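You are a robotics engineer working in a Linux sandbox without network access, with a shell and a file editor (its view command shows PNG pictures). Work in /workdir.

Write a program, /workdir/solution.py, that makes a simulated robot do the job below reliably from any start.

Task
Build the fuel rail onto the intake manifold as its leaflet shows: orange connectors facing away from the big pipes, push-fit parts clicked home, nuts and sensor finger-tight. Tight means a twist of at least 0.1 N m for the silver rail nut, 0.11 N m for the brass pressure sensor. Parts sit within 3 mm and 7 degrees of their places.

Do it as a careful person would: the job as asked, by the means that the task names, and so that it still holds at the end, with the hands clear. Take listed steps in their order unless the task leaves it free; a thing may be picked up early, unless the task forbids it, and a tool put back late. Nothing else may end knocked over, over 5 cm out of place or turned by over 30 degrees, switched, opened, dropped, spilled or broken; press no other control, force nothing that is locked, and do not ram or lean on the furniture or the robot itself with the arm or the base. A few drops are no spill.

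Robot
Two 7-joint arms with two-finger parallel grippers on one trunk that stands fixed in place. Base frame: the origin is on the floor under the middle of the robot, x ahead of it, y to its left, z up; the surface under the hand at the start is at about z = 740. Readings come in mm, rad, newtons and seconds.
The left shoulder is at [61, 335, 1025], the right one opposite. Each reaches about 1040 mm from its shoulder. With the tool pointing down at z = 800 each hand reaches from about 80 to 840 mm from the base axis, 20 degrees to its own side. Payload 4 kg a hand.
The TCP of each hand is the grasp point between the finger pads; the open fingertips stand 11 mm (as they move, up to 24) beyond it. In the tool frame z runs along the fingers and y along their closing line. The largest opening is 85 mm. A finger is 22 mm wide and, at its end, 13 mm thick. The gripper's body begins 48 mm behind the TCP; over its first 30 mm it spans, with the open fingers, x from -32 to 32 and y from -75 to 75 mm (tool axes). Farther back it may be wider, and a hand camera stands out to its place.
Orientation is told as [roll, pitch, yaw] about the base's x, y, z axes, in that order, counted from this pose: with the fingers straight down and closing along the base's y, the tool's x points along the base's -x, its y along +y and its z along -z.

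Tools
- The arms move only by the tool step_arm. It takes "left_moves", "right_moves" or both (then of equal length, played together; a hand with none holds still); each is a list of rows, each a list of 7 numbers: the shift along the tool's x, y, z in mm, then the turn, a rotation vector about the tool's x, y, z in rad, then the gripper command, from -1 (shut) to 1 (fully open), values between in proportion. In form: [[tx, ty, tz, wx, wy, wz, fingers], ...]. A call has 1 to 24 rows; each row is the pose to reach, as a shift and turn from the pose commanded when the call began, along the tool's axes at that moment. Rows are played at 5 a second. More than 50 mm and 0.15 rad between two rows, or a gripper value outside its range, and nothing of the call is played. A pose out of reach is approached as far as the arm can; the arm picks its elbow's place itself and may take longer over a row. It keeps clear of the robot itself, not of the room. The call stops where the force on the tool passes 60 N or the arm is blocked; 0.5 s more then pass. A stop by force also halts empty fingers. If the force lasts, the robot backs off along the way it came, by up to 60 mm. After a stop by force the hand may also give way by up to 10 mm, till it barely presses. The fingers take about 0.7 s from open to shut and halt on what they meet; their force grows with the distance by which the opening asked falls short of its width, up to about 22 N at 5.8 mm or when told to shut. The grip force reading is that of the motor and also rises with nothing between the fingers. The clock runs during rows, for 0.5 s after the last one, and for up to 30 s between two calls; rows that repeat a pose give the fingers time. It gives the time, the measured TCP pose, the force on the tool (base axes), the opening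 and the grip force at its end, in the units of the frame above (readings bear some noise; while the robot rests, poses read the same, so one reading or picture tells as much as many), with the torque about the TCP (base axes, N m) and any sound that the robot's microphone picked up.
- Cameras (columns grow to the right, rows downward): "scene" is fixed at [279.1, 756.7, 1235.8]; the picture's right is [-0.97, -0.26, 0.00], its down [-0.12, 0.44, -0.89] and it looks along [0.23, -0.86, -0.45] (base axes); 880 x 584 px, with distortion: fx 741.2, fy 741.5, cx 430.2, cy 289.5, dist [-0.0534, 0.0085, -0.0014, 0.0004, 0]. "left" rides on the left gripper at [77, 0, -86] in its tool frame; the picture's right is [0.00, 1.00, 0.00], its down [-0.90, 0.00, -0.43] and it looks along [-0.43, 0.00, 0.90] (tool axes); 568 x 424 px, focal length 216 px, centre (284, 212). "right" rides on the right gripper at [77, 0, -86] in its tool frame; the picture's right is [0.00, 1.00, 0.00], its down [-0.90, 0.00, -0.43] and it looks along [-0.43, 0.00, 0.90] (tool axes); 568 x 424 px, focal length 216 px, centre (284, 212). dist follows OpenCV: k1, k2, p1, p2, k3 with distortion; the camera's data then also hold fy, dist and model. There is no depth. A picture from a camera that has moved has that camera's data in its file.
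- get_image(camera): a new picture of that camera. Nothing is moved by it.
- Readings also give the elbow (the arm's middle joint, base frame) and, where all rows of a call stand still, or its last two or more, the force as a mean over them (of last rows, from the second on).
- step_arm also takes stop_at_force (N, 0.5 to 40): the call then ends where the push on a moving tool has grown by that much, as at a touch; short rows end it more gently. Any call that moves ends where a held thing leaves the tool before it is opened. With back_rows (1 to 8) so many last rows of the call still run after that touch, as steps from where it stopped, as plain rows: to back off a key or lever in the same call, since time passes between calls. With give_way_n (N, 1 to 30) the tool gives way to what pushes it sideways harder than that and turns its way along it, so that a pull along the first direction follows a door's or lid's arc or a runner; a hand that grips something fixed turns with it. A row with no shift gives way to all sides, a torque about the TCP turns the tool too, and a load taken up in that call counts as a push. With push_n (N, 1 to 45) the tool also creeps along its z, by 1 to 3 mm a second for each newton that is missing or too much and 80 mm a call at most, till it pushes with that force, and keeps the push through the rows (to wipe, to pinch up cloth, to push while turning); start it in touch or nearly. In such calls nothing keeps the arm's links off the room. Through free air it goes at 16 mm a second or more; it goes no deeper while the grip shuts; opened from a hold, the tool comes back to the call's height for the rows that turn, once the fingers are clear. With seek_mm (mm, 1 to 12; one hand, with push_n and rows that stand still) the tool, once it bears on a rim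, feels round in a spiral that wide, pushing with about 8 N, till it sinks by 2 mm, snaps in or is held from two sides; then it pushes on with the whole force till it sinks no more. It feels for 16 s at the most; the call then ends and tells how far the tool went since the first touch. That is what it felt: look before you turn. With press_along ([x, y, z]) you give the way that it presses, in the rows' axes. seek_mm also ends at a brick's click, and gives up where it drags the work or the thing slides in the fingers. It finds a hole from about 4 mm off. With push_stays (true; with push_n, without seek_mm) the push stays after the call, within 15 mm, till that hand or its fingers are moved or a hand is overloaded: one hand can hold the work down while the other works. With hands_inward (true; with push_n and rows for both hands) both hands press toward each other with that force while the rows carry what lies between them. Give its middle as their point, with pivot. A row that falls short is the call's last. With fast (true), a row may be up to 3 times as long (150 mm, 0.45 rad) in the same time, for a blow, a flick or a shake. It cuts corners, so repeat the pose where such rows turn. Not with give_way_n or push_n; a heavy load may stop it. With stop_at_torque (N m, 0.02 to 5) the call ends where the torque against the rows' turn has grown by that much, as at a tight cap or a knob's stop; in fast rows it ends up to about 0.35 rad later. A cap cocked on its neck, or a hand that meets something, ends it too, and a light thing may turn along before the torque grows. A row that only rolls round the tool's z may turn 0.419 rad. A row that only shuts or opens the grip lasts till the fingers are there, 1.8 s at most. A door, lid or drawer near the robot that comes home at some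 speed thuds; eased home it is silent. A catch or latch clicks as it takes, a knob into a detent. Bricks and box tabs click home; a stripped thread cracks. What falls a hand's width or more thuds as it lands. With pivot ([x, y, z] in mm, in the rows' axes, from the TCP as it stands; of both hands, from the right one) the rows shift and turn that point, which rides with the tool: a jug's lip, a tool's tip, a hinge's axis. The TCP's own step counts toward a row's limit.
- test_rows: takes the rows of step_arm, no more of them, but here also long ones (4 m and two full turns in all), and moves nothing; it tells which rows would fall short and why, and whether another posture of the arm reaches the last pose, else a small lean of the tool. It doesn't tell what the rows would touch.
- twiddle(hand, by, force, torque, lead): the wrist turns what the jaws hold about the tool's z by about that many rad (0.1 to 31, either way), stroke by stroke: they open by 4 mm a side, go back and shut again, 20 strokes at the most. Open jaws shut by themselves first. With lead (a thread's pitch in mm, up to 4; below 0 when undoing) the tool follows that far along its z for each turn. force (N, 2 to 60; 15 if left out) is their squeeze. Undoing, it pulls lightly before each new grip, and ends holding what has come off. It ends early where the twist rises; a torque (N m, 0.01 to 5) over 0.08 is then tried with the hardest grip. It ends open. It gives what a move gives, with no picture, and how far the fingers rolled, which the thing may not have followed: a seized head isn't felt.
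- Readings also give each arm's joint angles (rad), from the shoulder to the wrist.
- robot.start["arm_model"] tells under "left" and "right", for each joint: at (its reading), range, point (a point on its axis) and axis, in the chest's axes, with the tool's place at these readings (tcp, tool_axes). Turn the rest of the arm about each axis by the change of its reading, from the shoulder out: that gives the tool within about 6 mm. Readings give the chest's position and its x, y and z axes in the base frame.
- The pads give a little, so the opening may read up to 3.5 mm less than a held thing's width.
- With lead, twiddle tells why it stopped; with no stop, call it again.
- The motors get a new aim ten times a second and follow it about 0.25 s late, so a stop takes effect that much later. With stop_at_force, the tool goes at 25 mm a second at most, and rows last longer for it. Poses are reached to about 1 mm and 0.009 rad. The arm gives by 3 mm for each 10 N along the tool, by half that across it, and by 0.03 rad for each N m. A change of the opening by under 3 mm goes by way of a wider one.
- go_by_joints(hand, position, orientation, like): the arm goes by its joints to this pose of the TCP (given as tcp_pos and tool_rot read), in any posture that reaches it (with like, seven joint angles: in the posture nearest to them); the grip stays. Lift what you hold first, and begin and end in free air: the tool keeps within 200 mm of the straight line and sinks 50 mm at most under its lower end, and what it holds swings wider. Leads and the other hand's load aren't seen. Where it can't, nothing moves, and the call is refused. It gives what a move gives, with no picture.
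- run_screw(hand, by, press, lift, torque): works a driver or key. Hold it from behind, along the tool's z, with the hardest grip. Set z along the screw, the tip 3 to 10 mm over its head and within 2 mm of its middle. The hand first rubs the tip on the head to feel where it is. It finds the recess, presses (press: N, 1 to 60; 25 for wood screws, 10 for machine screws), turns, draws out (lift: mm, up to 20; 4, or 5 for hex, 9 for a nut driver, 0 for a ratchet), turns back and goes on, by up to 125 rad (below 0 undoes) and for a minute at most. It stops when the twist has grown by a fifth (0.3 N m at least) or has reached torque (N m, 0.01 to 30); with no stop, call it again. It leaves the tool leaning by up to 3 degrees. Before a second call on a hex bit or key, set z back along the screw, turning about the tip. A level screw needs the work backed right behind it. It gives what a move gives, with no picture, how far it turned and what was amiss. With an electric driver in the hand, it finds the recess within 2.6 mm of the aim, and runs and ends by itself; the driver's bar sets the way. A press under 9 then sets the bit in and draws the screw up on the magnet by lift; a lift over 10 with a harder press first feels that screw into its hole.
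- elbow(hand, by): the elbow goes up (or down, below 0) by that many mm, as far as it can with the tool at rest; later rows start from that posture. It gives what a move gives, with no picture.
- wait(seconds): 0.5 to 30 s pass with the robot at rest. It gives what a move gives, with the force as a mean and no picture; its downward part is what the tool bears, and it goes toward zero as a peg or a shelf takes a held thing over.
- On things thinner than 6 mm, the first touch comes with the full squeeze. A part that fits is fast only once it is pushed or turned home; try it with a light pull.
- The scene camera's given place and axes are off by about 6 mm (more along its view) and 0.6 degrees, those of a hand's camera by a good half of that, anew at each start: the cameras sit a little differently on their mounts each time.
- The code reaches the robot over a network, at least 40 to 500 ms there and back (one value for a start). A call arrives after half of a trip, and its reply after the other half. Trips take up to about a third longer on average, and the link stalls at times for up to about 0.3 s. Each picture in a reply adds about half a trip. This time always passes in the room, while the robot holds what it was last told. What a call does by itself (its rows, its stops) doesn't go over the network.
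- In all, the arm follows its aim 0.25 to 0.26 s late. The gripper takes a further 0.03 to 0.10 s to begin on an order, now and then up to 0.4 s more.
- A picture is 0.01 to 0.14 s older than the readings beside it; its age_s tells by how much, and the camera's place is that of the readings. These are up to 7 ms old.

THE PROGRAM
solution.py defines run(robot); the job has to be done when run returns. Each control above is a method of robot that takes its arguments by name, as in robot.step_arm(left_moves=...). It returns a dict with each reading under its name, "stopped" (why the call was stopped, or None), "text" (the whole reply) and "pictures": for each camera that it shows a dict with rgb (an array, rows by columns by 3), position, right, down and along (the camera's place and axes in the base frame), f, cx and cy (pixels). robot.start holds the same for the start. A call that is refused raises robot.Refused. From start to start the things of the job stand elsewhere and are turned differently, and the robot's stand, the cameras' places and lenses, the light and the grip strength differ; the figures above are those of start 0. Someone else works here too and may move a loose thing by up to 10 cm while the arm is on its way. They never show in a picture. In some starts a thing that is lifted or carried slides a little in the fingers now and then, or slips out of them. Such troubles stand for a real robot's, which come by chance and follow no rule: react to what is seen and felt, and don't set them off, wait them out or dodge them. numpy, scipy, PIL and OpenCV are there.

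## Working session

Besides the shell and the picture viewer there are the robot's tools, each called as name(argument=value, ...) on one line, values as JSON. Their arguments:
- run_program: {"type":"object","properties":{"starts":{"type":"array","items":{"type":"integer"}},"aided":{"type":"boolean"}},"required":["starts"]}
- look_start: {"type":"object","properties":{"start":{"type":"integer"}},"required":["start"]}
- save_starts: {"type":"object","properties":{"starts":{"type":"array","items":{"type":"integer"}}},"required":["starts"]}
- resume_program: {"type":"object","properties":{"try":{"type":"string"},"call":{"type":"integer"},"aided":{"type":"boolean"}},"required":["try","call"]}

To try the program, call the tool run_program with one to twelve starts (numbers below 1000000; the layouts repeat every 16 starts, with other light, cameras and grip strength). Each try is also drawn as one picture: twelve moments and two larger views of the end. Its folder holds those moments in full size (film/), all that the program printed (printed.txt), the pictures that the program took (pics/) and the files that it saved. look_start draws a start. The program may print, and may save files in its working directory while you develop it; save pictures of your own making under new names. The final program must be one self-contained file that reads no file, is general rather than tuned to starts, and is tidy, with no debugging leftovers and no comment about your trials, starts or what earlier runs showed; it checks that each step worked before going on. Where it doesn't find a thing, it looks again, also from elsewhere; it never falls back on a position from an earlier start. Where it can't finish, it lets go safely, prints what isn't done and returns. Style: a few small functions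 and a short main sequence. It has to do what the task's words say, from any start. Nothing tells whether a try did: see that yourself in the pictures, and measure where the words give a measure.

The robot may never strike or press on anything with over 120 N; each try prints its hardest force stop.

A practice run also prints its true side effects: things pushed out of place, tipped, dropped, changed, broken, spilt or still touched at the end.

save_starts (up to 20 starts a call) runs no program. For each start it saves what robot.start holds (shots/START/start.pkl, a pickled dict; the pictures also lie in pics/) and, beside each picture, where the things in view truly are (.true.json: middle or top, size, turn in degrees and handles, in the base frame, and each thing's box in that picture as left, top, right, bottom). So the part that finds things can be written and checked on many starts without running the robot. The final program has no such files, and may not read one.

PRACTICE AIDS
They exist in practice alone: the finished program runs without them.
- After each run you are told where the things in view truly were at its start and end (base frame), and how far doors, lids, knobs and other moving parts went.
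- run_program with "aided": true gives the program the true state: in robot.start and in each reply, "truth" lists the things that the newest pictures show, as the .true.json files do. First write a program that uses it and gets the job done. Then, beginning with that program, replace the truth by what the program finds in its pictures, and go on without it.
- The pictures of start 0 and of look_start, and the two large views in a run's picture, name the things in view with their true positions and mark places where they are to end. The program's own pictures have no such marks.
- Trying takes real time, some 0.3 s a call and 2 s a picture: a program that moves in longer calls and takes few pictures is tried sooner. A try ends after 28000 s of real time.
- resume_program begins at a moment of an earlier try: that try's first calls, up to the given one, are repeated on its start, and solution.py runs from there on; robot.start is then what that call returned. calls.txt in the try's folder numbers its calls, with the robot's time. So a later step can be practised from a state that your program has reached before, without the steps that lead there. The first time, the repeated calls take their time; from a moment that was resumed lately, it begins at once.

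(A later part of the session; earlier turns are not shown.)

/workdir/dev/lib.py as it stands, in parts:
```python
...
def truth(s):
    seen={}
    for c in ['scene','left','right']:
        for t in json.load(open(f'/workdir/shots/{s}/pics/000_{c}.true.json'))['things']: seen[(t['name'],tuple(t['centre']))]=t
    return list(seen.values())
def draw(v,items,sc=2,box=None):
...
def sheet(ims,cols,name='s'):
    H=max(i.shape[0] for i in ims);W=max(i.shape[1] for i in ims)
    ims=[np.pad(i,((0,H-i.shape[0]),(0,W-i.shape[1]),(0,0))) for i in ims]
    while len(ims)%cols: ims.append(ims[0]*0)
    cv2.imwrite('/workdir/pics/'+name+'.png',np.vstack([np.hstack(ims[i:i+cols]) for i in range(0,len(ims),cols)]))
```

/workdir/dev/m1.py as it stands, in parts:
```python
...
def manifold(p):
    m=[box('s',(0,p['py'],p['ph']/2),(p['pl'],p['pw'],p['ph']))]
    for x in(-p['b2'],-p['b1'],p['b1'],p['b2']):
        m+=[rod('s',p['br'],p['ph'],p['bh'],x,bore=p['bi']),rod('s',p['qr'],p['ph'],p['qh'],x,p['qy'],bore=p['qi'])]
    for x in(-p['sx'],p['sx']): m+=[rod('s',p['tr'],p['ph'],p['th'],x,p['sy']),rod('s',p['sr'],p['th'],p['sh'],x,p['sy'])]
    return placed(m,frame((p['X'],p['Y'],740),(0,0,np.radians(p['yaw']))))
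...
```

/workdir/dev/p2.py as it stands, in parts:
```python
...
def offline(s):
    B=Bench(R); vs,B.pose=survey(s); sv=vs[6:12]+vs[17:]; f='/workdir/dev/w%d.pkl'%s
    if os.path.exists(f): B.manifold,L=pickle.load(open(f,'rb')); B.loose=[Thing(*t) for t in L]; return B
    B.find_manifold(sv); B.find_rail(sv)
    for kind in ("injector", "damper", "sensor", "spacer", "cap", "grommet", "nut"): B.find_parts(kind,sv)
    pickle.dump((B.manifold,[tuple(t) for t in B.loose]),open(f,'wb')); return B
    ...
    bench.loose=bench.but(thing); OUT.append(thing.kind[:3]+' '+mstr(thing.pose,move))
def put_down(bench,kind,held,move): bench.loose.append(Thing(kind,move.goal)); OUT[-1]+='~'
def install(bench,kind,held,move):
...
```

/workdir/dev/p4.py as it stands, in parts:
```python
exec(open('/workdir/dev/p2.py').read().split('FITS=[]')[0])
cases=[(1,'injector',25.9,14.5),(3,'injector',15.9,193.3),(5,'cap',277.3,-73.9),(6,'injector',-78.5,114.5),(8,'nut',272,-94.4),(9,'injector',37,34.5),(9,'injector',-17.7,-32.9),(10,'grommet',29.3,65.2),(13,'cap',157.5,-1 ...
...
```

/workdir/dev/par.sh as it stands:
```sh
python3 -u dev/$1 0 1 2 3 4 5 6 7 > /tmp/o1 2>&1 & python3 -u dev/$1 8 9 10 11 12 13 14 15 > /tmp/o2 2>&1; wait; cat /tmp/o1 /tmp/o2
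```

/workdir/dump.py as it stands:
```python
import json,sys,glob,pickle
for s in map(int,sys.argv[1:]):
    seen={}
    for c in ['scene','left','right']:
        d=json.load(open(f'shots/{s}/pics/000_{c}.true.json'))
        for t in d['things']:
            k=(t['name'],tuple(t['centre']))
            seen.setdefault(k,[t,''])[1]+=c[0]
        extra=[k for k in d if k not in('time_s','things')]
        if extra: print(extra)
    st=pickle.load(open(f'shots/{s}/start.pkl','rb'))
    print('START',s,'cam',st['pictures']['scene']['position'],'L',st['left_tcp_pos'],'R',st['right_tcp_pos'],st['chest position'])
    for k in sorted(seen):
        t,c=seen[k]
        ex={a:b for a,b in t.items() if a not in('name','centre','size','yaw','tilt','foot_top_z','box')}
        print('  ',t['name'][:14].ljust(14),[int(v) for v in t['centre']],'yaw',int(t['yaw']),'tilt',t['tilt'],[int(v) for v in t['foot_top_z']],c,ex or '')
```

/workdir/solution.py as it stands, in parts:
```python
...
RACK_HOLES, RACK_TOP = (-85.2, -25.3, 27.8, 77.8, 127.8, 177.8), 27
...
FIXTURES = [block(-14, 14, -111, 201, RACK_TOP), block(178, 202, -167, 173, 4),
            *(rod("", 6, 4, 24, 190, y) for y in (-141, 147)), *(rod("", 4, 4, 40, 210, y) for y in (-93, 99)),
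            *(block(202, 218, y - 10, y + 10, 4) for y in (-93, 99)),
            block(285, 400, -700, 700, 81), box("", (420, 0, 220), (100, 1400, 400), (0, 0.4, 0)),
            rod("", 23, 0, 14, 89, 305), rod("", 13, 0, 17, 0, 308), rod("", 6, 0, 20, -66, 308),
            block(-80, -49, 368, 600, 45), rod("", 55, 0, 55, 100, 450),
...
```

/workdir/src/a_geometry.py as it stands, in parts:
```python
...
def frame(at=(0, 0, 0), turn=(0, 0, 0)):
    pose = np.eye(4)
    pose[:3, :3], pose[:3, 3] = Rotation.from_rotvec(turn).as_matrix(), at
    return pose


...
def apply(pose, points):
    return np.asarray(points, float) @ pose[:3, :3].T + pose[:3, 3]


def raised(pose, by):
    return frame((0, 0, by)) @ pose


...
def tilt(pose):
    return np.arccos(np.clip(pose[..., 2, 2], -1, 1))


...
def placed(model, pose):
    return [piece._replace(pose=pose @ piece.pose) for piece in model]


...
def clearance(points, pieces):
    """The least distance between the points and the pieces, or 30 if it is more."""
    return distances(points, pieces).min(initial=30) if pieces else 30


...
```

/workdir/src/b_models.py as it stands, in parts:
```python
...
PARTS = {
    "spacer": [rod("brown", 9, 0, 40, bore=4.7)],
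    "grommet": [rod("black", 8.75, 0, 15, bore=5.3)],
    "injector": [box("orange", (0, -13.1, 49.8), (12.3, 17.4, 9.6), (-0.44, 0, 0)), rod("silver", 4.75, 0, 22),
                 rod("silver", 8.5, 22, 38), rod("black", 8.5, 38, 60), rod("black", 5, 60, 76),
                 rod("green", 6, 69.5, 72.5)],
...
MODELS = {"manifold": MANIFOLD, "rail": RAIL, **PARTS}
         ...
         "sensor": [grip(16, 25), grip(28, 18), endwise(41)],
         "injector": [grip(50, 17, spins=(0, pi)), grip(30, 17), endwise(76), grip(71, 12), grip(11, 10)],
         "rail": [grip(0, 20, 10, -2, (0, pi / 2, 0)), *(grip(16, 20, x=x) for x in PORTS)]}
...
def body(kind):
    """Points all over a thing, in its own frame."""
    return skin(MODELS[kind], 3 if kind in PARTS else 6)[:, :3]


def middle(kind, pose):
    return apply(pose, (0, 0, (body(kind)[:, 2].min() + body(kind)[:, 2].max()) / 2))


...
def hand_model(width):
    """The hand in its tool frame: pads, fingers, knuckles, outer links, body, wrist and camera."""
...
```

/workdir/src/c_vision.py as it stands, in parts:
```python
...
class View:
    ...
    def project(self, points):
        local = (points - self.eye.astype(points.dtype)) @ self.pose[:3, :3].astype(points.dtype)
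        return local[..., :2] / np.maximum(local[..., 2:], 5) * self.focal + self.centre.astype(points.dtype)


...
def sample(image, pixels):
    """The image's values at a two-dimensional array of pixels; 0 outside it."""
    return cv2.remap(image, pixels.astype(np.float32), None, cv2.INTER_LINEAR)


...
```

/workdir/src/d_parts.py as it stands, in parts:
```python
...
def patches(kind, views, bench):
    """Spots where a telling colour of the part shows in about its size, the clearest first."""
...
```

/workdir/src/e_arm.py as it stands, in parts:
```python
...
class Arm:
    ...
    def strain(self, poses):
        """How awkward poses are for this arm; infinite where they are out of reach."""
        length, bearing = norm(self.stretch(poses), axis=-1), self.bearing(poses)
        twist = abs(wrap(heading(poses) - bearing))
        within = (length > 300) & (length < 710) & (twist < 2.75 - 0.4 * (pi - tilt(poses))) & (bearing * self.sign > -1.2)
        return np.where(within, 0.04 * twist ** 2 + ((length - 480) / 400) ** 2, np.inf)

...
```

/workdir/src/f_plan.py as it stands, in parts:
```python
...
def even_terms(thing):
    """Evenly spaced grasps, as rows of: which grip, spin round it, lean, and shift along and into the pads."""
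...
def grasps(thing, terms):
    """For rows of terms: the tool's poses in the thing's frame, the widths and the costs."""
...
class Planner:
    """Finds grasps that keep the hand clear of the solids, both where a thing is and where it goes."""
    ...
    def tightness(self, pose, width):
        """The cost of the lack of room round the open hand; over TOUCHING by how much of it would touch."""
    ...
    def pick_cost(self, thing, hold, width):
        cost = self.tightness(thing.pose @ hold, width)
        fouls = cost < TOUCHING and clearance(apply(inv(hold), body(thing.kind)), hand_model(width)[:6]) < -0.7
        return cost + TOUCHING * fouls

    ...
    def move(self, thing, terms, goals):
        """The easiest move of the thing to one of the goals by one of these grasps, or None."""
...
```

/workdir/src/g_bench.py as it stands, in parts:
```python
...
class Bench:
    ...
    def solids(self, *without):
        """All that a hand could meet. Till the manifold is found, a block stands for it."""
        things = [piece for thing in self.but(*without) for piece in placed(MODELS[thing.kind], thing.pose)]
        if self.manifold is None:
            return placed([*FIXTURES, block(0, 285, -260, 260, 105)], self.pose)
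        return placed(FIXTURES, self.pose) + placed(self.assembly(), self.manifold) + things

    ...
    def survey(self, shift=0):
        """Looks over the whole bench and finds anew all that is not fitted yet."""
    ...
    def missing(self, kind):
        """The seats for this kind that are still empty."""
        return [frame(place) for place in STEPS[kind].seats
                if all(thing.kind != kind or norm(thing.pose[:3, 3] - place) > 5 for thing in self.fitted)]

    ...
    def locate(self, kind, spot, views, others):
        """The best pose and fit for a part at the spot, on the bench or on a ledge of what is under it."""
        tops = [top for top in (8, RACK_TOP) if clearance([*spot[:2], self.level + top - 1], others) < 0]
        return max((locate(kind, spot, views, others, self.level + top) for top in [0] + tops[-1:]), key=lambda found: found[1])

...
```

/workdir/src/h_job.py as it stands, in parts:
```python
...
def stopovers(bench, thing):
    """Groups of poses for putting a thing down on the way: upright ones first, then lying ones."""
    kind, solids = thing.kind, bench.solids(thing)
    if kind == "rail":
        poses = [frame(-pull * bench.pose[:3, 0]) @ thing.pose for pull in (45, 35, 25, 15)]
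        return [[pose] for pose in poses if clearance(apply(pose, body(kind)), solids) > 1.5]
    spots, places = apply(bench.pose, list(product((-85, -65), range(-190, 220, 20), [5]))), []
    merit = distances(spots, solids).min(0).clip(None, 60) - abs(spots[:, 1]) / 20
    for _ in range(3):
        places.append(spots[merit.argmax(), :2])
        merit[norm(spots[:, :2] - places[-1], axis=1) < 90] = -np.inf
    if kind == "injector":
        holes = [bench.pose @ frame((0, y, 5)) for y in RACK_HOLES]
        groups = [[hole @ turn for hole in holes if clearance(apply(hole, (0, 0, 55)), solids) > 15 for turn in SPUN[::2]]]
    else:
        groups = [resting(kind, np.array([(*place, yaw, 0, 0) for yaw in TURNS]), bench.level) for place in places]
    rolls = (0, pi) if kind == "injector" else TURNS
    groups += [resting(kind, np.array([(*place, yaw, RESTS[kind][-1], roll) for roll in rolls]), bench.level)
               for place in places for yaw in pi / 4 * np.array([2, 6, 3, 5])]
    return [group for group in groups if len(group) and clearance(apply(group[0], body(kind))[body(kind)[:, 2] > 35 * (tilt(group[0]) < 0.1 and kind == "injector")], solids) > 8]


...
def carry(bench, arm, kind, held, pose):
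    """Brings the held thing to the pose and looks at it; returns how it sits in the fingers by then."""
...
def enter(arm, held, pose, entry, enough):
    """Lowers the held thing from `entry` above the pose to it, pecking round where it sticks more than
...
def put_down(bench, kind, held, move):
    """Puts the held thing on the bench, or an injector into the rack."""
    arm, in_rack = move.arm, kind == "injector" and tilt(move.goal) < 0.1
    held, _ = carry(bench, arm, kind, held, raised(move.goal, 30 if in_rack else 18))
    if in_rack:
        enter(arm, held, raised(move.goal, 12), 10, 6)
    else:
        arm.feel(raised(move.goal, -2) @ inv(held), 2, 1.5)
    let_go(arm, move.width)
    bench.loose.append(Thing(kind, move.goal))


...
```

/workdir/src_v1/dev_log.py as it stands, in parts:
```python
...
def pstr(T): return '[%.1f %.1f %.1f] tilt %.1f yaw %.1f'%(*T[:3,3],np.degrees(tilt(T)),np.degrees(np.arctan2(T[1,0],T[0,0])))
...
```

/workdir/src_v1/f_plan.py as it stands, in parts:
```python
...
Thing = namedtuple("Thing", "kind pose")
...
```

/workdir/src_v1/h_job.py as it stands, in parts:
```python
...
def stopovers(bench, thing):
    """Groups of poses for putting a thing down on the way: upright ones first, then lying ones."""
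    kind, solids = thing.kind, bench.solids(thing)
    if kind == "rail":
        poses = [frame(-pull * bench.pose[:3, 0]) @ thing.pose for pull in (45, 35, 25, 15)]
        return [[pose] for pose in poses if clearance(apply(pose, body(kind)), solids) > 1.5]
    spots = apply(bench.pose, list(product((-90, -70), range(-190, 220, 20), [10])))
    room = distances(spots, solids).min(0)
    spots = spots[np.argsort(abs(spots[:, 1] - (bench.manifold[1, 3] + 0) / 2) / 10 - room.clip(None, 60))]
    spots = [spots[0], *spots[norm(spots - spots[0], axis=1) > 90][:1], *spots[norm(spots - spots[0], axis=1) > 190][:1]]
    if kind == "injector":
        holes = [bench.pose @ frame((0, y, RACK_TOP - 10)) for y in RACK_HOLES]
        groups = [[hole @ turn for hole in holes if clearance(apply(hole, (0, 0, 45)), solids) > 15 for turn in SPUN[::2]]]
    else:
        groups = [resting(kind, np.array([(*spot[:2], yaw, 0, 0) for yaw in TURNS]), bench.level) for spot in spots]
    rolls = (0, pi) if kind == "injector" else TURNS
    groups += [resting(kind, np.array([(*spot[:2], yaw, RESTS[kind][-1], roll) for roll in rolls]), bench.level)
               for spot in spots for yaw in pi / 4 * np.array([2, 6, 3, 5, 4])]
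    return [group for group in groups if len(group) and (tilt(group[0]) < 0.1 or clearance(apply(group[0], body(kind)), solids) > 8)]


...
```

```bash
cd /workdir; python3 - <<'E'
def sub(f,a,b):
    s=open(f).read(); assert s.count(a)==1,(f,a,s.count(a)); open(f,'w').write(s.replace(a,b))
f='src/h_job.py'
sub(f,"frame((0, y, 5))","frame((0, y, RACK_TOP - 10))")
sub(f,'''    held, _ = carry(bench, arm, kind, held, raised(move.goal, 30 if in_rack else 18))
    if in_rack:
        enter(arm, held, raised(move.goal, 12), 10, 6)
''','''    entry = in_rack * (bench.level + RACK_TOP - move.goal[2, 3])
    held, _ = carry(bench, arm, kind, held, raised(move.goal, entry + 12))
    if in_rack:
        enter(arm, held, move.goal, entry, 6)
''')
sub(f,"bench.loose.append(Thing(kind, move.goal))","bench.loose.append(Thing(kind, raised(move.goal, in_rack * (entry - 22))))")
s=open('dev/p2.py').read().replace("bench.loose.append(Thing(kind,move.goal))","bench.loose.append(Thing(kind,raised(move.goal,-12*(kind=='injector' and tilt(move.goal)<.1))))"); open('dev/p2.py','w').write(s)
E
(bash dev/par.sh p2.py > /dev/null &) ; sleep 578; cat /tmp/o1 /tmp/o2
```

```text
S 0 2s 17 
    NONE there is no way to move the injector ['[60.7 200.8 8.4] tilt 89.6 yaw -177.1', '[-84.3 54.1 7.3] tilt 88.7 yaw 150.0', '[271.2 45.0 7.7] tilt 89.1 yaw -22.1', '[-101.6 146.5 9.0] tilt 89.8 yaw -154.0']; NONE there is no way to move the nut ['[180.5 -132.3 8.7] tilt 97.4 yaw -77.5']; cap r16 15>15 86s
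S 1 51s 17 inj0.47
    ASIDE injector; inj l76 1>1~; spa l18 15>15; gro l18 36>15; NONE there is no way to move the injector ['[-20.0 212.2 8.0] tilt 89.4 yaw 168.8', '[-47.1 119.7 7.9] tilt 89.3 yaw -117.7', '[18.8 83.1 5.5] tilt 6.1 yaw -161.1', '[-51.9 19.8 8.5] tilt 90.0 yaw -90.0']; dam r34 29>25~; dam r34 35>45; sen l25 15>15; cap l16 29>60 105s
S 2 52s 17 sen0.46
    gro r18 15>15; NONE there is no way to move the injector ['[-77.2 1.6 7.5] tilt 89.0 yaw 4.0', '[-55.2 274.3 7.8] tilt 89.3 yaw 21.4', '[50.3 184.4 7.5] tilt 89.2 yaw 156.4', '[26.2 219.4 7.8] tilt 89.7 yaw -15.5']; rai l20 30>30; cap l16 5>5 129s
S 3 39s 17 
    NONE there is no way to move the injector ['[-85.2 95.8 9.0] tilt 90.0 yaw -88.2', '[-93.2 -88.2 7.5] tilt 89.0 yaw 108.4', '[-32.8 230.2 7.6] tilt 89.1 yaw -51.7', '[15.9 193.3 7.5] tilt 89.2 yaw -98.9']; rai l20 15>16 98s
S 4 67s 17 inj0.49 inj0.39 sen0.46 spa0.46 cap0.44 nut0.32
    NONE there is no way to move the injector ['[-21.2 0.1 8.6] tilt 89.9 yaw -114.0', '[188.8 295.1 7.4] tilt 89.2 yaw -32.8', '[123.7 234.7 9.7] tilt 90.9 yaw 64.7', '[-26.5 164.7 4.5] tilt 68.4 yaw -16.0']; NONE there is no way to move the rail ['[229.0 27.8 21.6] tilt 0.1 yaw 89.4']; NONE there is no way to move the nut ['[187.4 161.1 11.2] tilt 138.5 yaw -67.8']; dam l34 60>40~; dam l34 35>45; cap l16 26>60 123s
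S 8 2s 17 
    gro l18 15>15; NONE there is no way to move the injector ['[-78.2 13.0 8.4] tilt 89.3 yaw -100.8', '[-41.1 25.9 8.5] tilt 89.7 yaw -105.0', '[-23.6 267.7 7.5] tilt 89.3 yaw 17.5', '[-115.9 228.3 7.2] tilt 88.9 yaw 52.8']; rai l20 15>15; nut l15 24>24; dam r34 10>10~; dam r34 20>60 71s
S 9 41s 17 
    ASIDE injector; inj r12 17>62~; NONE there is no way to move the injector ['[39.0 282.0 6.9] tilt 89.1 yaw -18.7', '[-17.7 -32.9 7.5] tilt 89.8 yaw -146.3', '[-149.0 193.9 6.6] tilt 88.8 yaw 80.4', '[0.0 -25.3 5.0] tilt 0.0 yaw 120.0']; dam r34 9>25~; dam r34 35>45; cap r16 15>15 104s
S 10 68s 16 
    spa l18 1>0; ASIDE injector; inj r17 1>2~; NONE there is no way to move the injector ['[-121.4 -18.5 8.2] tilt 89.5 yaw 81.1', '[-130.9 64.7 7.5] tilt 89.1 yaw 111.4', '[-98.1 120.2 8.5] tilt 90.0 yaw 90.0']; nut l15 15>15; cap r16 15>15 150s
S 11 50s 17 inj0.44 sen0.46
    NONE there is no way to move the injector ['[-75.3 -139.0 7.2] tilt 89.1 yaw -94.9', '[-80.4 -1.5 7.3] tilt 89.2 yaw -141.1', '[17.2 258.2 8.3] tilt 89.7 yaw -95.0', '[18.3 -79.9 4.5] tilt 5.7 yaw -177.7']; rai l20 15>16 119s
S 12 44s 17 sen0.50
    gro r18 15>15; NONE there is no way to move the injector ['[102.7 168.2 12.0] tilt 93.1 yaw -116.5', '[-9.4 271.6 7.5] tilt 88.9 yaw 11.3', '[-45.7 260.3 7.5] tilt 88.8 yaw -118.6', '[-114.8 -50.7 7.8] tilt 89.2 yaw -161.5']; cap l16 15>15 93s
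```

```bash
cd /workdir; cat > dev/p4.py <<'E'
exec(open('/workdir/dev/p2.py').read().split('FITS=[]')[0])
B=offline(11)
for k in ('spacer','grommet'): B.fitted+=[Thing(k,q) for q in B.missing(k)]
t=[t for t in B.loose if t.kind=='injector' and tilt(t.pose)<.3][0]
P=Planner(B.arms,B.solids(t),B.level); T=even_terms(t); T=T[T[:,0]==0]; H,W,C=grasps(t,T)
seat=B.manifold@B.missing('injector')[0]
for r,h,w,c in list(zip(T,H,W,C))[:9]:
    print(r,c,P.tightness(t.pose@h,w),P.pick_cost(t,h,w),P.tightness(seat@h,w),clearance(apply(inv(h),body('injector')),hand_model(w)[:6]),[float(a.strain(seat@h)) for a in B.arms])
E
python3 dev/p4.py; cat /tmp/o1 /tmp/o2 | tail -n 5 | cut -c1-300
```

```text
[0. 0. 0. 0. 0.] 0.07688256686348745 0 20 0 -5.19694978564101 [0.07662829239051863, inf]
[ 0.  0.  0. -6.  0.] 0.4368825668634874 0 20 0 -5.19694978564101 [0.07824213917164578, inf]
[0. 0. 0. 6. 0.] 0.4368825668634874 0 20 0 -5.19694978564101 [0.07503955097377185, inf]
[0.         0.         0.26179939 0.         0.        ] 0.11664829089335323 0 20 1.5 -5.19694978564101 [0.05802216697728493, 0.4680290261176371]
[ 0.          0.          0.26179939 -6.          0.        ] 0.4766482908933532 0 20 0.2 -5.19694978564101 [0.05895422235308998, 0.48019549313319454]
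[0.         0.         0.26179939 6.         0.        ] 0.4766482908933532 0 20 0.8 -5.19694978564101 [0.05715518315712139, 0.45615978893042436]
[0.         0.         0.52359878 0.         0.        ] 0.30915300195435474 0 20 21.879195635131715 -5.852021689900784 [0.05298274937616916, 0.32787125589548083]
[ 0.          0.          0.52359878 -6.          0.        ] 0.6691530019543548 0 20 20.49431416755864 -5.1969497856410065 [0.05277867861827084, 0.3355690384246206]
[0.         0.         0.52359878 6.         0.        ] 0.6691530019543548 0 20 21.93649167310371 -5.852021689900784 [0.05328723759613284, 0.3204054366460371]
    spa l18 1>0; ASIDE injector; inj r17 1>2~; NONE there is no way to move the injector ['[-121.4 -18.5 8.2] tilt 89.5 yaw 81.1', '[-130.9 64.7 7.5] tilt 89.1 yaw 111.4', '[-98.1 120.2 8.5] tilt 90.0 yaw 90.0']; nut l15 15>15; cap r16 15>15 150s
S 11 50s 17 inj0.44 sen0.46
    NONE there is no way to move the injector ['[-75.3 -139.0 7.2] tilt 89.1 yaw -94.9', '[-80.4 -1.5 7.3] tilt 89.2 yaw -141.1', '[17.2 258.2 8.3] tilt 89.7 yaw -95.0', '[18.3 -79.9 4.5] tilt 5.7 yaw -177.7']; rai l20 15>16 119s
S 12 44s 17 sen0.50
    gro r18 15>15; NONE there is no way to move the injector ['[102.7 168.2 12.0] tilt 93.1 yaw -116.5', '[-9.4 271.6 7.5] tilt 88.9 yaw 11.3', '[-45.7 260.3 7.5] tilt 88.8 yaw -118.6', '[-114.8 -50.7 7.8] tilt 89.2 yaw -161.5']; cap l16 15>15 93s
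```

```bash
cd /workdir; sed -i 's/grip(50, 17, spins=(0, pi))/grip(50, 17, spins=(-pi \/ 2, pi \/ 2))/' src/b_models.py; grep -n "spins" dev/mech.py | head -3; sleep 120; ls dev/w*.pkl | wc -l; cat > dev/p6.py <<'E'
exec(open('/workdir/dev/p2.py').read().split('FITS=[]')[0])
for s in map(int,sys.argv[1:]):
    B=offline(s); T=truth(s); out=[]
    for t in T:
        k=[k for k in MODELS if k in t['name'].lower()]; k=k[-1] if k else None
        if 'nut' in t['name']: k='nut'
        if 'spacer' in t['name']: k='spacer'
        if k in PARTS:
            d=min([norm(middle(k,o.pose)-t['centre']) for o in B.loose if o.kind==k],default=999)
            if d>(6 if k=='injector' else 3): out.append('%s %s d=%.0f'%(t['name'],np.round(apply(inv(B.pose),t['centre'])),d))
    print(s,out,[pstr(inv(B.pose)@o.pose) for o in B.loose if o.kind=='nut'])
E
python3 dev/p6.py $(seq 0 15)
```

```text
14
0 ['injector grommet [-54. 195.   7.] d=68', 'injector grommet [-77. -10.   7.] d=102', 'injector grommet [  -3. -204.    7.] d=307', 'injector grommet [ -0. 254.   7.] d=54', 'fuel injector [-75.  92.   8.] d=8', 'fuel injector [ 60. 240.   8.] d=8', 'fuel injector [-113.  183.    8.] d=8', 'fuel injector [264.   7.   8.] d=7'] ['[-54.7 -201.0 0.2] tilt 0.0 yaw 141.5', '[180.5 -132.3 8.7] tilt 97.4 yaw -77.5']
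1 ['injector grommet [-64.  75.   7.] d=57', 'injector grommet [-89.  18.   7.] d=111', 'injector grommet [ -66. -158.   11.] d=170', 'injector grommet [  96. -210.    7.] d=198', 'fuel injector [-18. 251.   8.] d=7', 'fuel injector [-82. 136.   8.] d=7', 'fuel injector [20. 91. 42.] d=8', 'fuel injector [ 27. -23.   8.] d=8'] ['[-83.8 -198.2 -0.2] tilt 0.0 yaw 104.4', '[57.8 -208.7 -0.1] tilt 0.0 yaw 47.5']
2 ['injector grommet [-110.  194.    7.] d=92', 'injector grommet [-99.  76.   7.] d=116', 'injector grommet [-90. 118.   7.] d=138', 'injector grommet [-122.  264.    7.] d=92', 'fuel injector [-39. 239.   8.] d=8', 'fuel injector [ 41. 254.  14.] d=8', 'fuel injector [ 60. 221.   8.] d=8', 'fuel injector [-70. -37.   8.] d=8'] ['[-61.4 -167.7 0.0] tilt 0.0 yaw 97.5', '[-124.3 -125.9 0.4] tilt 0.0 yaw -104.5']
3 ['injector grommet [-120.  253.    7.] d=105', 'injector grommet [-26. 265.   7.] d=74', 'injector grommet [-96.  34.   7.] d=67', 'injector grommet [ 72. 233.   8.] d=37', 'fuel injector [-42. 193.   8.] d=7', 'fuel injector [-76. -53.   8.] d=8', 'fuel injector [-122.  103.    8.] d=8', 'fuel injector [ 52. 209.   8.] d=7'] ['[168.0 -3.6 -0.2] tilt 0.0 yaw 24.3', '[-120.5 -273.8 -0.3] tilt 0.0 yaw -155.0']
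4 ['injector grommet [-103.  123.    8.] d=60', 'injector grommet [-14. 229.   8.] d=100', 'injector grommet [-53. -97.   8.] d=112', 'injector grommet [-86.  79.   8.] d=70', 'fuel injector [-52.  22.   9.] d=8', 'fuel injector [184. 257.   9.] d=7', 'fuel injector [ 86. 242.   9.] d=8', 'fuel injector [-46. 134.  12.] d=7'] ['[-33.8 -188.2 0.4] tilt 0.0 yaw -70.7', '[187.4 161.1 11.2] tilt 138.5 yaw -67.8']
5 ['injector grommet [-120.  126.    7.] d=110', 'injector grommet [ 43. 252.   7.] d=112', 'injector grommet [-104.  -15.    7.] d=71', 'injector grommet [ -88. -217.    7.] d=143', 'fuel injector [-73. 253.   8.] d=7', 'fuel injector [-90. 237.   8.] d=7', 'fuel injector [172. 249.   8.] d=7', 'fuel injector [-68. -69.   8.] d=7'] ['[-104.9 63.0 -0.5] tilt 0.0 yaw 58.8', '[-29.7 -207.3 -0.3] tilt 0.0 yaw 50.2']
6 ['injector grommet [165. 229.   8.] d=241', 'injector grommet [-113.    9.    8.] d=71', 'injector grommet [-47.  12.   8.] d=79', 'injector grommet [  57. -245.    8.] d=352', 'fuel injector [-84. 225.   9.] d=7', 'fuel injector [-69. 274.   9.] d=8', 'fuel injector [-120.   87.    9.] d=8', 'fuel injector [-53.  85.   9.] d=8'] ['[-41.8 108.9 0.2] tilt 0.0 yaw 98.3', '[-68.9 -50.1 0.1] tilt 0.0 yaw 58.6']
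manifold agreement 0.814
rail agreement 0.642
  found injector 0.724
  found injector 0.691
  found injector 0.648
  found injector 0.647
  found damper 0.661
  found sensor 0.601
  found spacer 0.716
  found spacer 0.637
  found cap 0.775
  found cap 0.727
  found grommet 0.87
  found grommet 0.847
  found grommet 0.814
  found grommet 0.783
  found nut 0.705
  found nut 0.561
7 ['injector grommet [-108.  -60.    7.] d=107', 'injector grommet [-104. -181.    7.] d=83', 'injector grommet [119. 227.   7.] d=207', 'injector grommet [  28. -143.    7.] d=62', 'fuel injector [-95.  64.   8.] d=7', 'fuel injector [ -41. -135.    8.] d=8', 'fuel injector [-82. 289.   8.] d=7', 'fuel injector [-71. 138.  11.] d=8'] ['[-5.2 -208.7 0.4] tilt 0.0 yaw 98.3', '[-106.9 130.7 0.2] tilt 0.0 yaw 52.2']
8 ['injector grommet [140. 196.   7.] d=146', 'injector grommet [26. 14.  7.] d=105', 'injector grommet [-110.  182.    7.] d=64', 'injector grommet [ -49. -110.    7.] d=140', 'fuel injector [-116.   21.    8.] d=8', 'fuel injector [-77. 231.   8.] d=7', 'fuel injector [ -6. 234.   8.] d=8', 'fuel injector [-79.  36.   8.] d=7'] ['[272.0 -94.4 0.3] tilt 0.0 yaw 106.9', '[-83.6 -204.4 0.2] tilt 0.0 yaw 51.4']
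9 ['injector grommet [127. 207.   7.] d=97', 'injector grommet [156. 258.   7.] d=119', 'injector grommet [-62.  73.   7.] d=78', 'injector grommet [-53. -90.   7.] d=88', 'fuel injector [-111.  204.    8.] d=8', 'fuel injector [ 30. 245.   8.] d=7', 'fuel injector [-34.   2.   8.] d=8', 'fuel injector [50. -1.  9.] d=7'] ['[-47.9 -183.5 -0.5] tilt 0.0 yaw -122.7', '[-96.9 -72.5 -0.5] tilt 0.0 yaw -111.6']
10 ['injector grommet [ 27. -20.   7.] d=110', 'injector grommet [101. 248.   7.] d=165', 'injector grommet [29. 65.  7.] d=38', 'injector grommet [ -83. -179.    7.] d=161', 'fuel injector [55. 82. 15.] d=7', 'fuel injector [-84. -26.   8.] d=8', 'fuel injector [ -2. 308.   8.] d=227', 'fuel injector [-96.  81.   8.] d=7'] ['[-47.1 20.3 0.1] tilt 0.0 yaw -53.4', '[242.9 3.8 0.1] tilt 0.0 yaw 17.4']
11 ['injector grommet [-93. 157.   7.] d=115', 'injector grommet [198. 201.   7.] d=221', 'injector grommet [-96. -75.   7.] d=81', 'injector grommet [-86. 114.   7.] d=96', 'fuel injector [-106.   26.    8.] d=7', 'fuel injector [-21. 251.   8.] d=7', 'fuel injector [-113. -147.    8.] d=8', 'fuel injector [ 22. -73.  42.] d=8'] ['[-84.5 -204.9 -0.4] tilt 0.0 yaw -88.9', '[-43.9 -229.0 -0.5] tilt 0.0 yaw -3.3']
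12 ['injector grommet [24. 54.  8.] d=161', 'injector grommet [-60.  86.   8.] d=127', 'injector grommet [-68.  42.   8.] d=88', 'injector grommet [-96. 208.   8.] d=39', 'fuel injector [  8. 236.   8.] d=8', 'fuel injector [ 94. 206.  10.] d=7', 'fuel injector [-82. 250.   8.] d=7', 'fuel injector [-126.  -14.    8.] d=8'] ['[-54.6 -28.8 -0.2] tilt 0.0 yaw -130.4', '[-78.5 -121.3 -0.2] tilt 0.0 yaw -174.4']
13 ['injector grommet [-21. 248.   7.] d=81', 'injector grommet [-42. 196.   7.] d=117', 'injector grommet [ -33. -171.    7.] d=115', 'injector grommet [ -96. -218.    7.] d=140', 'fuel injector [ 59. 246.   8.] d=8', 'fuel injector [-99. -72.   8.] d=7', 'fuel injector [-48.  40.   8.] d=8', 'fuel injector [-130.   35.    8.] d=8'] ['[-78.3 159.0 0.4] tilt 0.0 yaw -89.4', '[-10.0 -213.5 10.9] tilt 180.0 yaw 8.7']
14 ['injector grommet [ 12. 247.   7.] d=84', 'injector grommet [ -77. -154.    7.] d=68', 'injector grommet [  -6. -206.    7.] d=145', 'injector grommet [-70. -13.   7.] d=77', 'fuel injector [-106.  202.    8.] d=7', 'fuel injector [-64. 240.   8.] d=8', 'fuel injector [-52. 176.   8.] d=7', 'fuel injector [-93. -81.   8.] d=7'] ['[11.8 -125.2 -0.0] tilt 0.0 yaw 20.6', '[44.1 -236.3 -0.0] tilt 0.0 yaw -37.0']
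manifold agreement 0.723
rail agreement 0.666
  found injector 0.569
  found injector 0.524
  found injector 0.521
  found injector 0.466
  found damper 0.685
  found sensor 0.519
  found spacer 0.518
  found spacer 0.475
  found cap 0.716
  found cap 0.697
  found grommet 0.604
  found grommet 0.603
  found grommet 0.577
  found grommet 0.474
  found nut 0.658
  found nut 0.574
15 ['injector grommet [-119.   30.    8.] d=54', 'injector grommet [-75.  -7.   9.] d=28', 'injector grommet [-54. 153.   8.] d=89', 'injector grommet [-97. 194.   8.] d=67', 'fuel injector [-12. 236.   9.] d=7', 'fuel injector [-83. 252.   9.] d=8', 'fuel injector [-109.   78.    9.] d=8', 'fuel injector [-49.   4.  13.] d=7'] ['[28.6 -131.5 0.1] tilt 0.0 yaw 142.7', '[-83.3 -58.5 0.0] tilt 0.0 yaw -93.3']
```

```bash
cd /workdir; pkill -f p2.py; cat > dev/n1.py <<'E'
exec(open('/workdir/dev/p2.py').read().split('FITS=[]')[0])
ims=[]
for s in map(int,sys.argv[1:]):
    B=offline(s); vs,_=survey(s); sv=vs[6:12]+vs[17:]; B.loose=[t for t in B.loose if t.kind!='nut']; sol=B.solids(); out=[]
    for n,spot in enumerate(patches('nut',sv,B.pose)):
        if spot[0] > B.pose[0, 3] - 165 and clearance(spot, sol) > 1:
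            p,f=B.locate('nut',spot,sv,sol); out.append((f,n,p,spot))
            if len(out)>14: break
    for f,n,p,spot in sorted(out,key=lambda o:o[1])[:8]:
        ok=[v for v in sv if sample(v.clear,v.project(spot[None,None]))[0,0]]; v=min(ok,key=lambda v:norm(v.eye-spot)); v.name='%d #%d %.2f t%.0f'%(s,n,f,np.degrees(tilt(p)))
        ims.append(draw(v,[placed(PARTS['nut'],p)] if f>0 else [],4,(spot,21)))
    print(s,[(round(float(f),2),n) for f,n,p,_ in out])
sheet(ims,8)
E
python3 dev/n1.py 0 4 13 2 7
```

```text
0 [(0.41, 0), (0.72, 1), (0.28, 3), (0.27, 4), (0.11, 5), (0.27, 6), (0.17, 8), (0.2, 9), (0.19, 10), (0.25, 13), (0.12, 16), (0.27, 20), (0.25, 22), (0.13, 24), (0.22, 26)]
4 [(0.67, 0), (0.32, 3), (0.07, 4), (0.27, 8), (0.09, 13), (0.14, 15), (0.31, 16), (0.1, 19), (0.11, 20), (0.0, 22), (0.0, 30), (0.05, 33), (0.28, 35), (0.27, 36), (0.05, 37)]
13 [(0.61, 0), (0.75, 1), (0.21, 4), (0.06, 5), (0.21, 7), (0.22, 9), (0.0, 16), (0.06, 17), (0.11, 22), (0.06, 23), (0.05, 24), (0.17, 25), (0.07, 27), (0.01, 28), (0.04, 29)]
2 [(0.75, 0), (0.47, 2), (0.21, 9), (0.23, 11), (0.31, 12), (0.14, 13), (0.0, 14), (0.09, 20), (0.12, 25), (0.26, 26), (0.0, 27), (0.24, 28), (0.13, 31), (0.07, 32), (0.23, 33)]
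7 [(0.69, 0), (0.15, 1), (0.26, 2), (0.22, 6), (0.12, 7), (0.19, 8), (0.0, 10), (0.22, 13), (0.27, 14), (0.14, 23), (0.0, 25), (0.22, 27), (0.07, 28), (0.28, 29), (0.07, 30)]
```

View /workdir/pics/s.png

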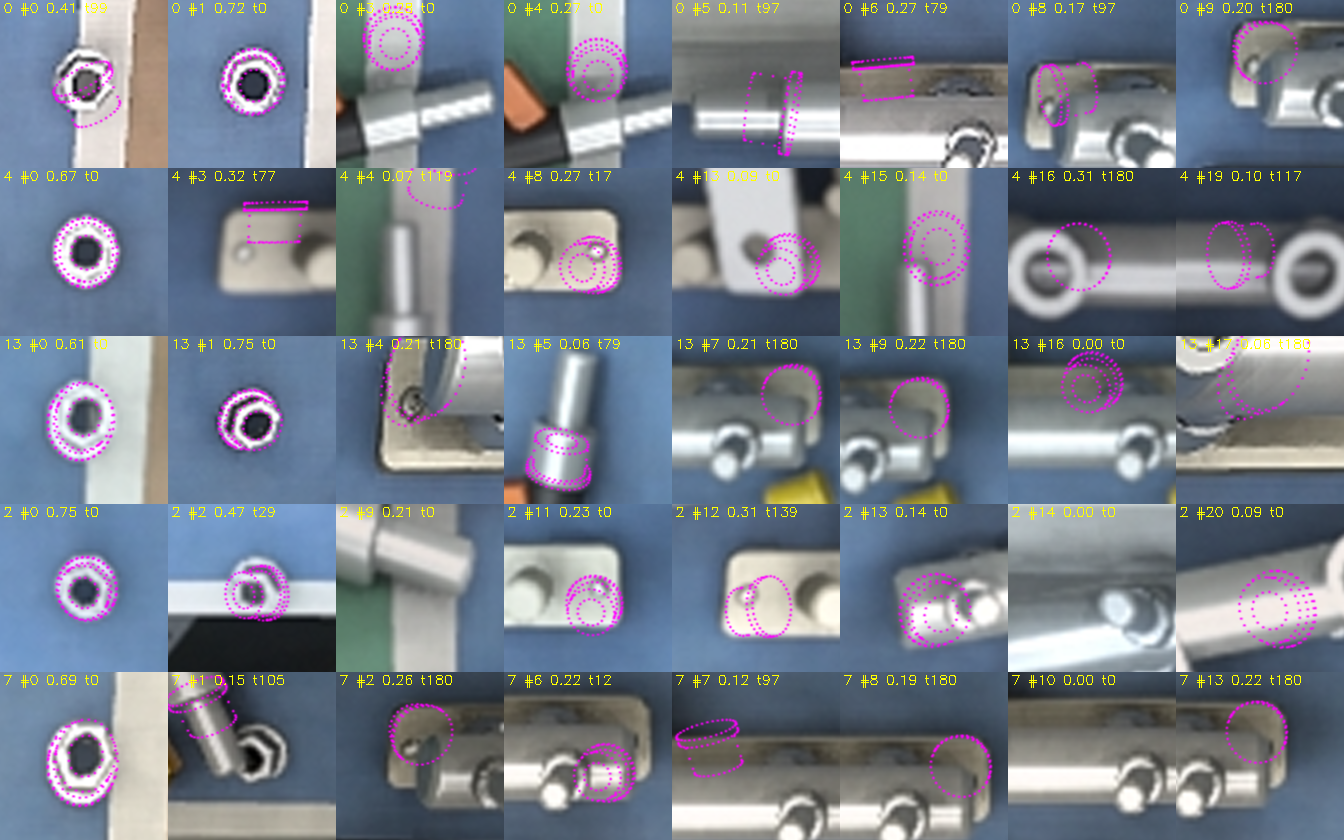

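```bash
cd /workdir; cat > dev/n2.py <<'E'
exec(open('/workdir/dev/p2.py').read().split('FITS=[]')[0])
s=int(sys.argv[1]); B=offline(s); vs,_=survey(s); sv=vs[6:12]+vs[17:]
sheet([draw(v,[placed(MODELS[t.kind],t.pose) for t in B.loose if t.kind!='rail'],.85) for v in sv],3)
E
python3 dev/n2.py 4
```

```text
(no output)
```

View /workdir/pics/s.png

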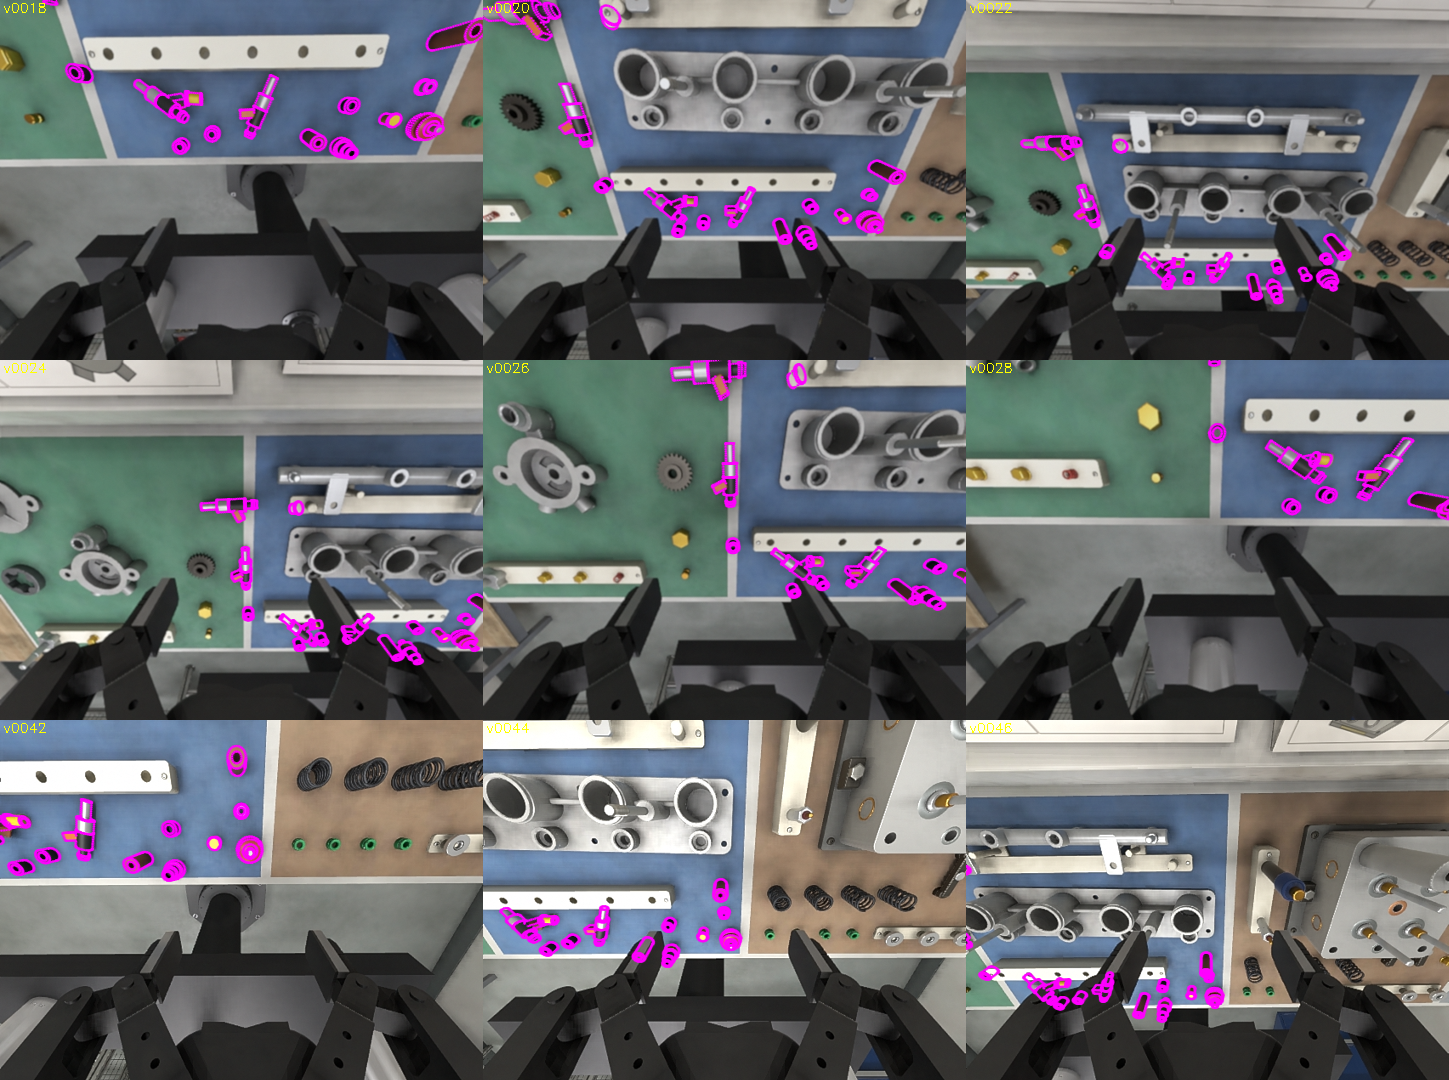

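```bash
cd /workdir; cat > dev/p5.py <<'E'
exec(open('/workdir/dev/p2.py').read().split('FITS=[]')[0])
ims=[]
for s,x,y,r in [(10,-2,308,110),(4,-40,140,55)]:
    B=offline(s); vs,_=survey(s); sv=vs[6:12]+vs[17:]
    c=apply(B.pose,(x,y,0))
    ok=[v for v in sv if sample(v.clear,v.project(c[None,None]))[0,0]]
    for v in sorted(ok,key=lambda v:norm(v.eye-c))[:3]: ims.append(draw(v,[placed(FIXTURES,B.pose)] if s==10 else [],220/r,(c,r)))
sheet(ims,3)
E
python3 dev/p5.py
```

```text
(no output)
```

View /workdir/pics/s.png

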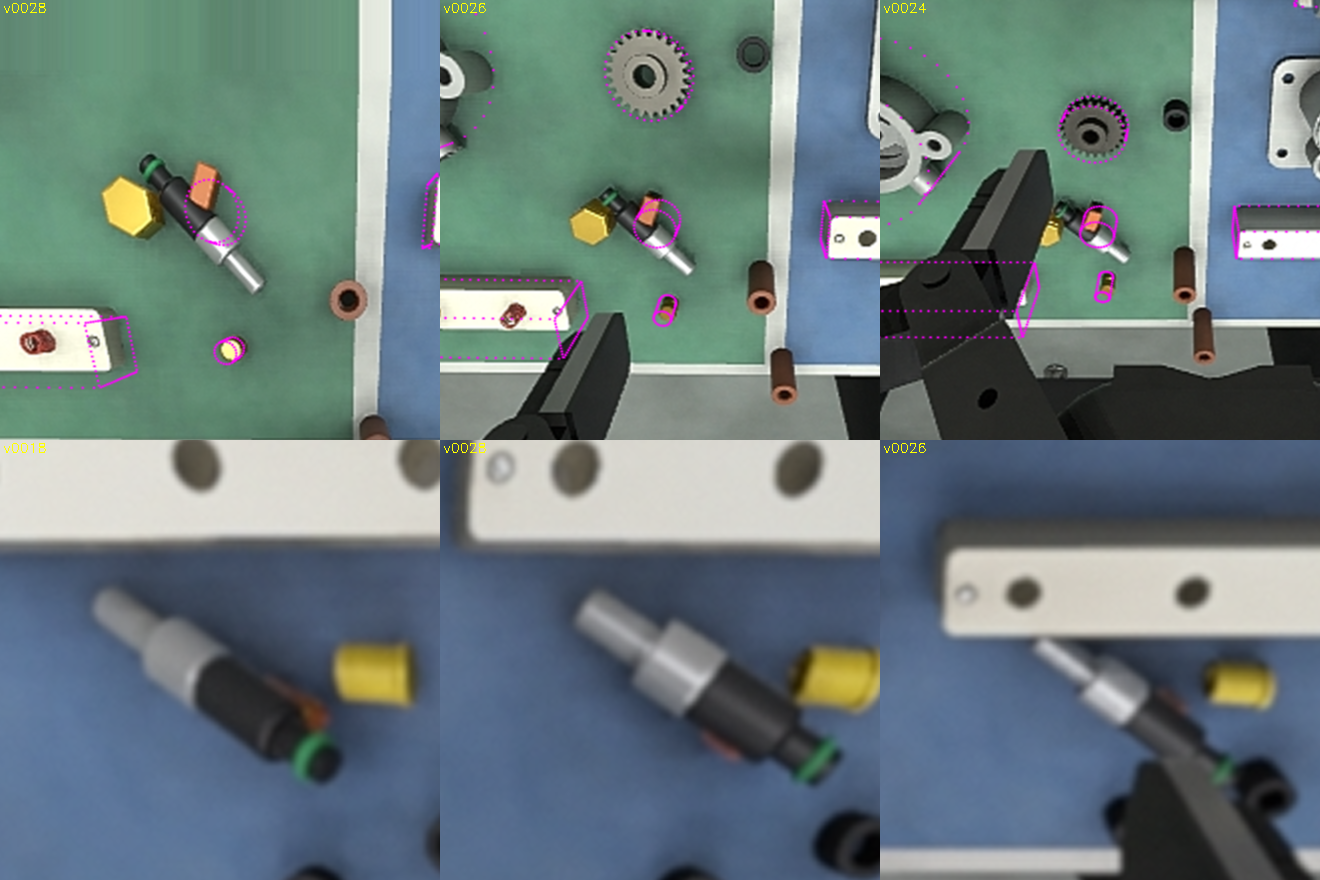

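```bash
cd /workdir; cat > dev/p5.py <<'E'
exec(open('/workdir/dev/p2.py').read().split('FITS=[]')[0])
vs,_=survey(4); print([v.name for v in vs])
sheet([draw(vs[k],[],1.3) for k in (7,8,18,19)],2)
E
python3 dev/p5.py; python3 dev/../dump.py 4 2>/dev/null | grep -i -E "nut|cap"
```

```text
['v0005', 'v0007', 'v0009', 'v0012', 'v0014', 'v0016', 'v0018', 'v0020', 'v0022', 'v0024', 'v0026', 'v0028', 'v0031', 'v0033', 'v0036', 'v0038', 'v0040', 'v0042', 'v0044', 'v0046']
```

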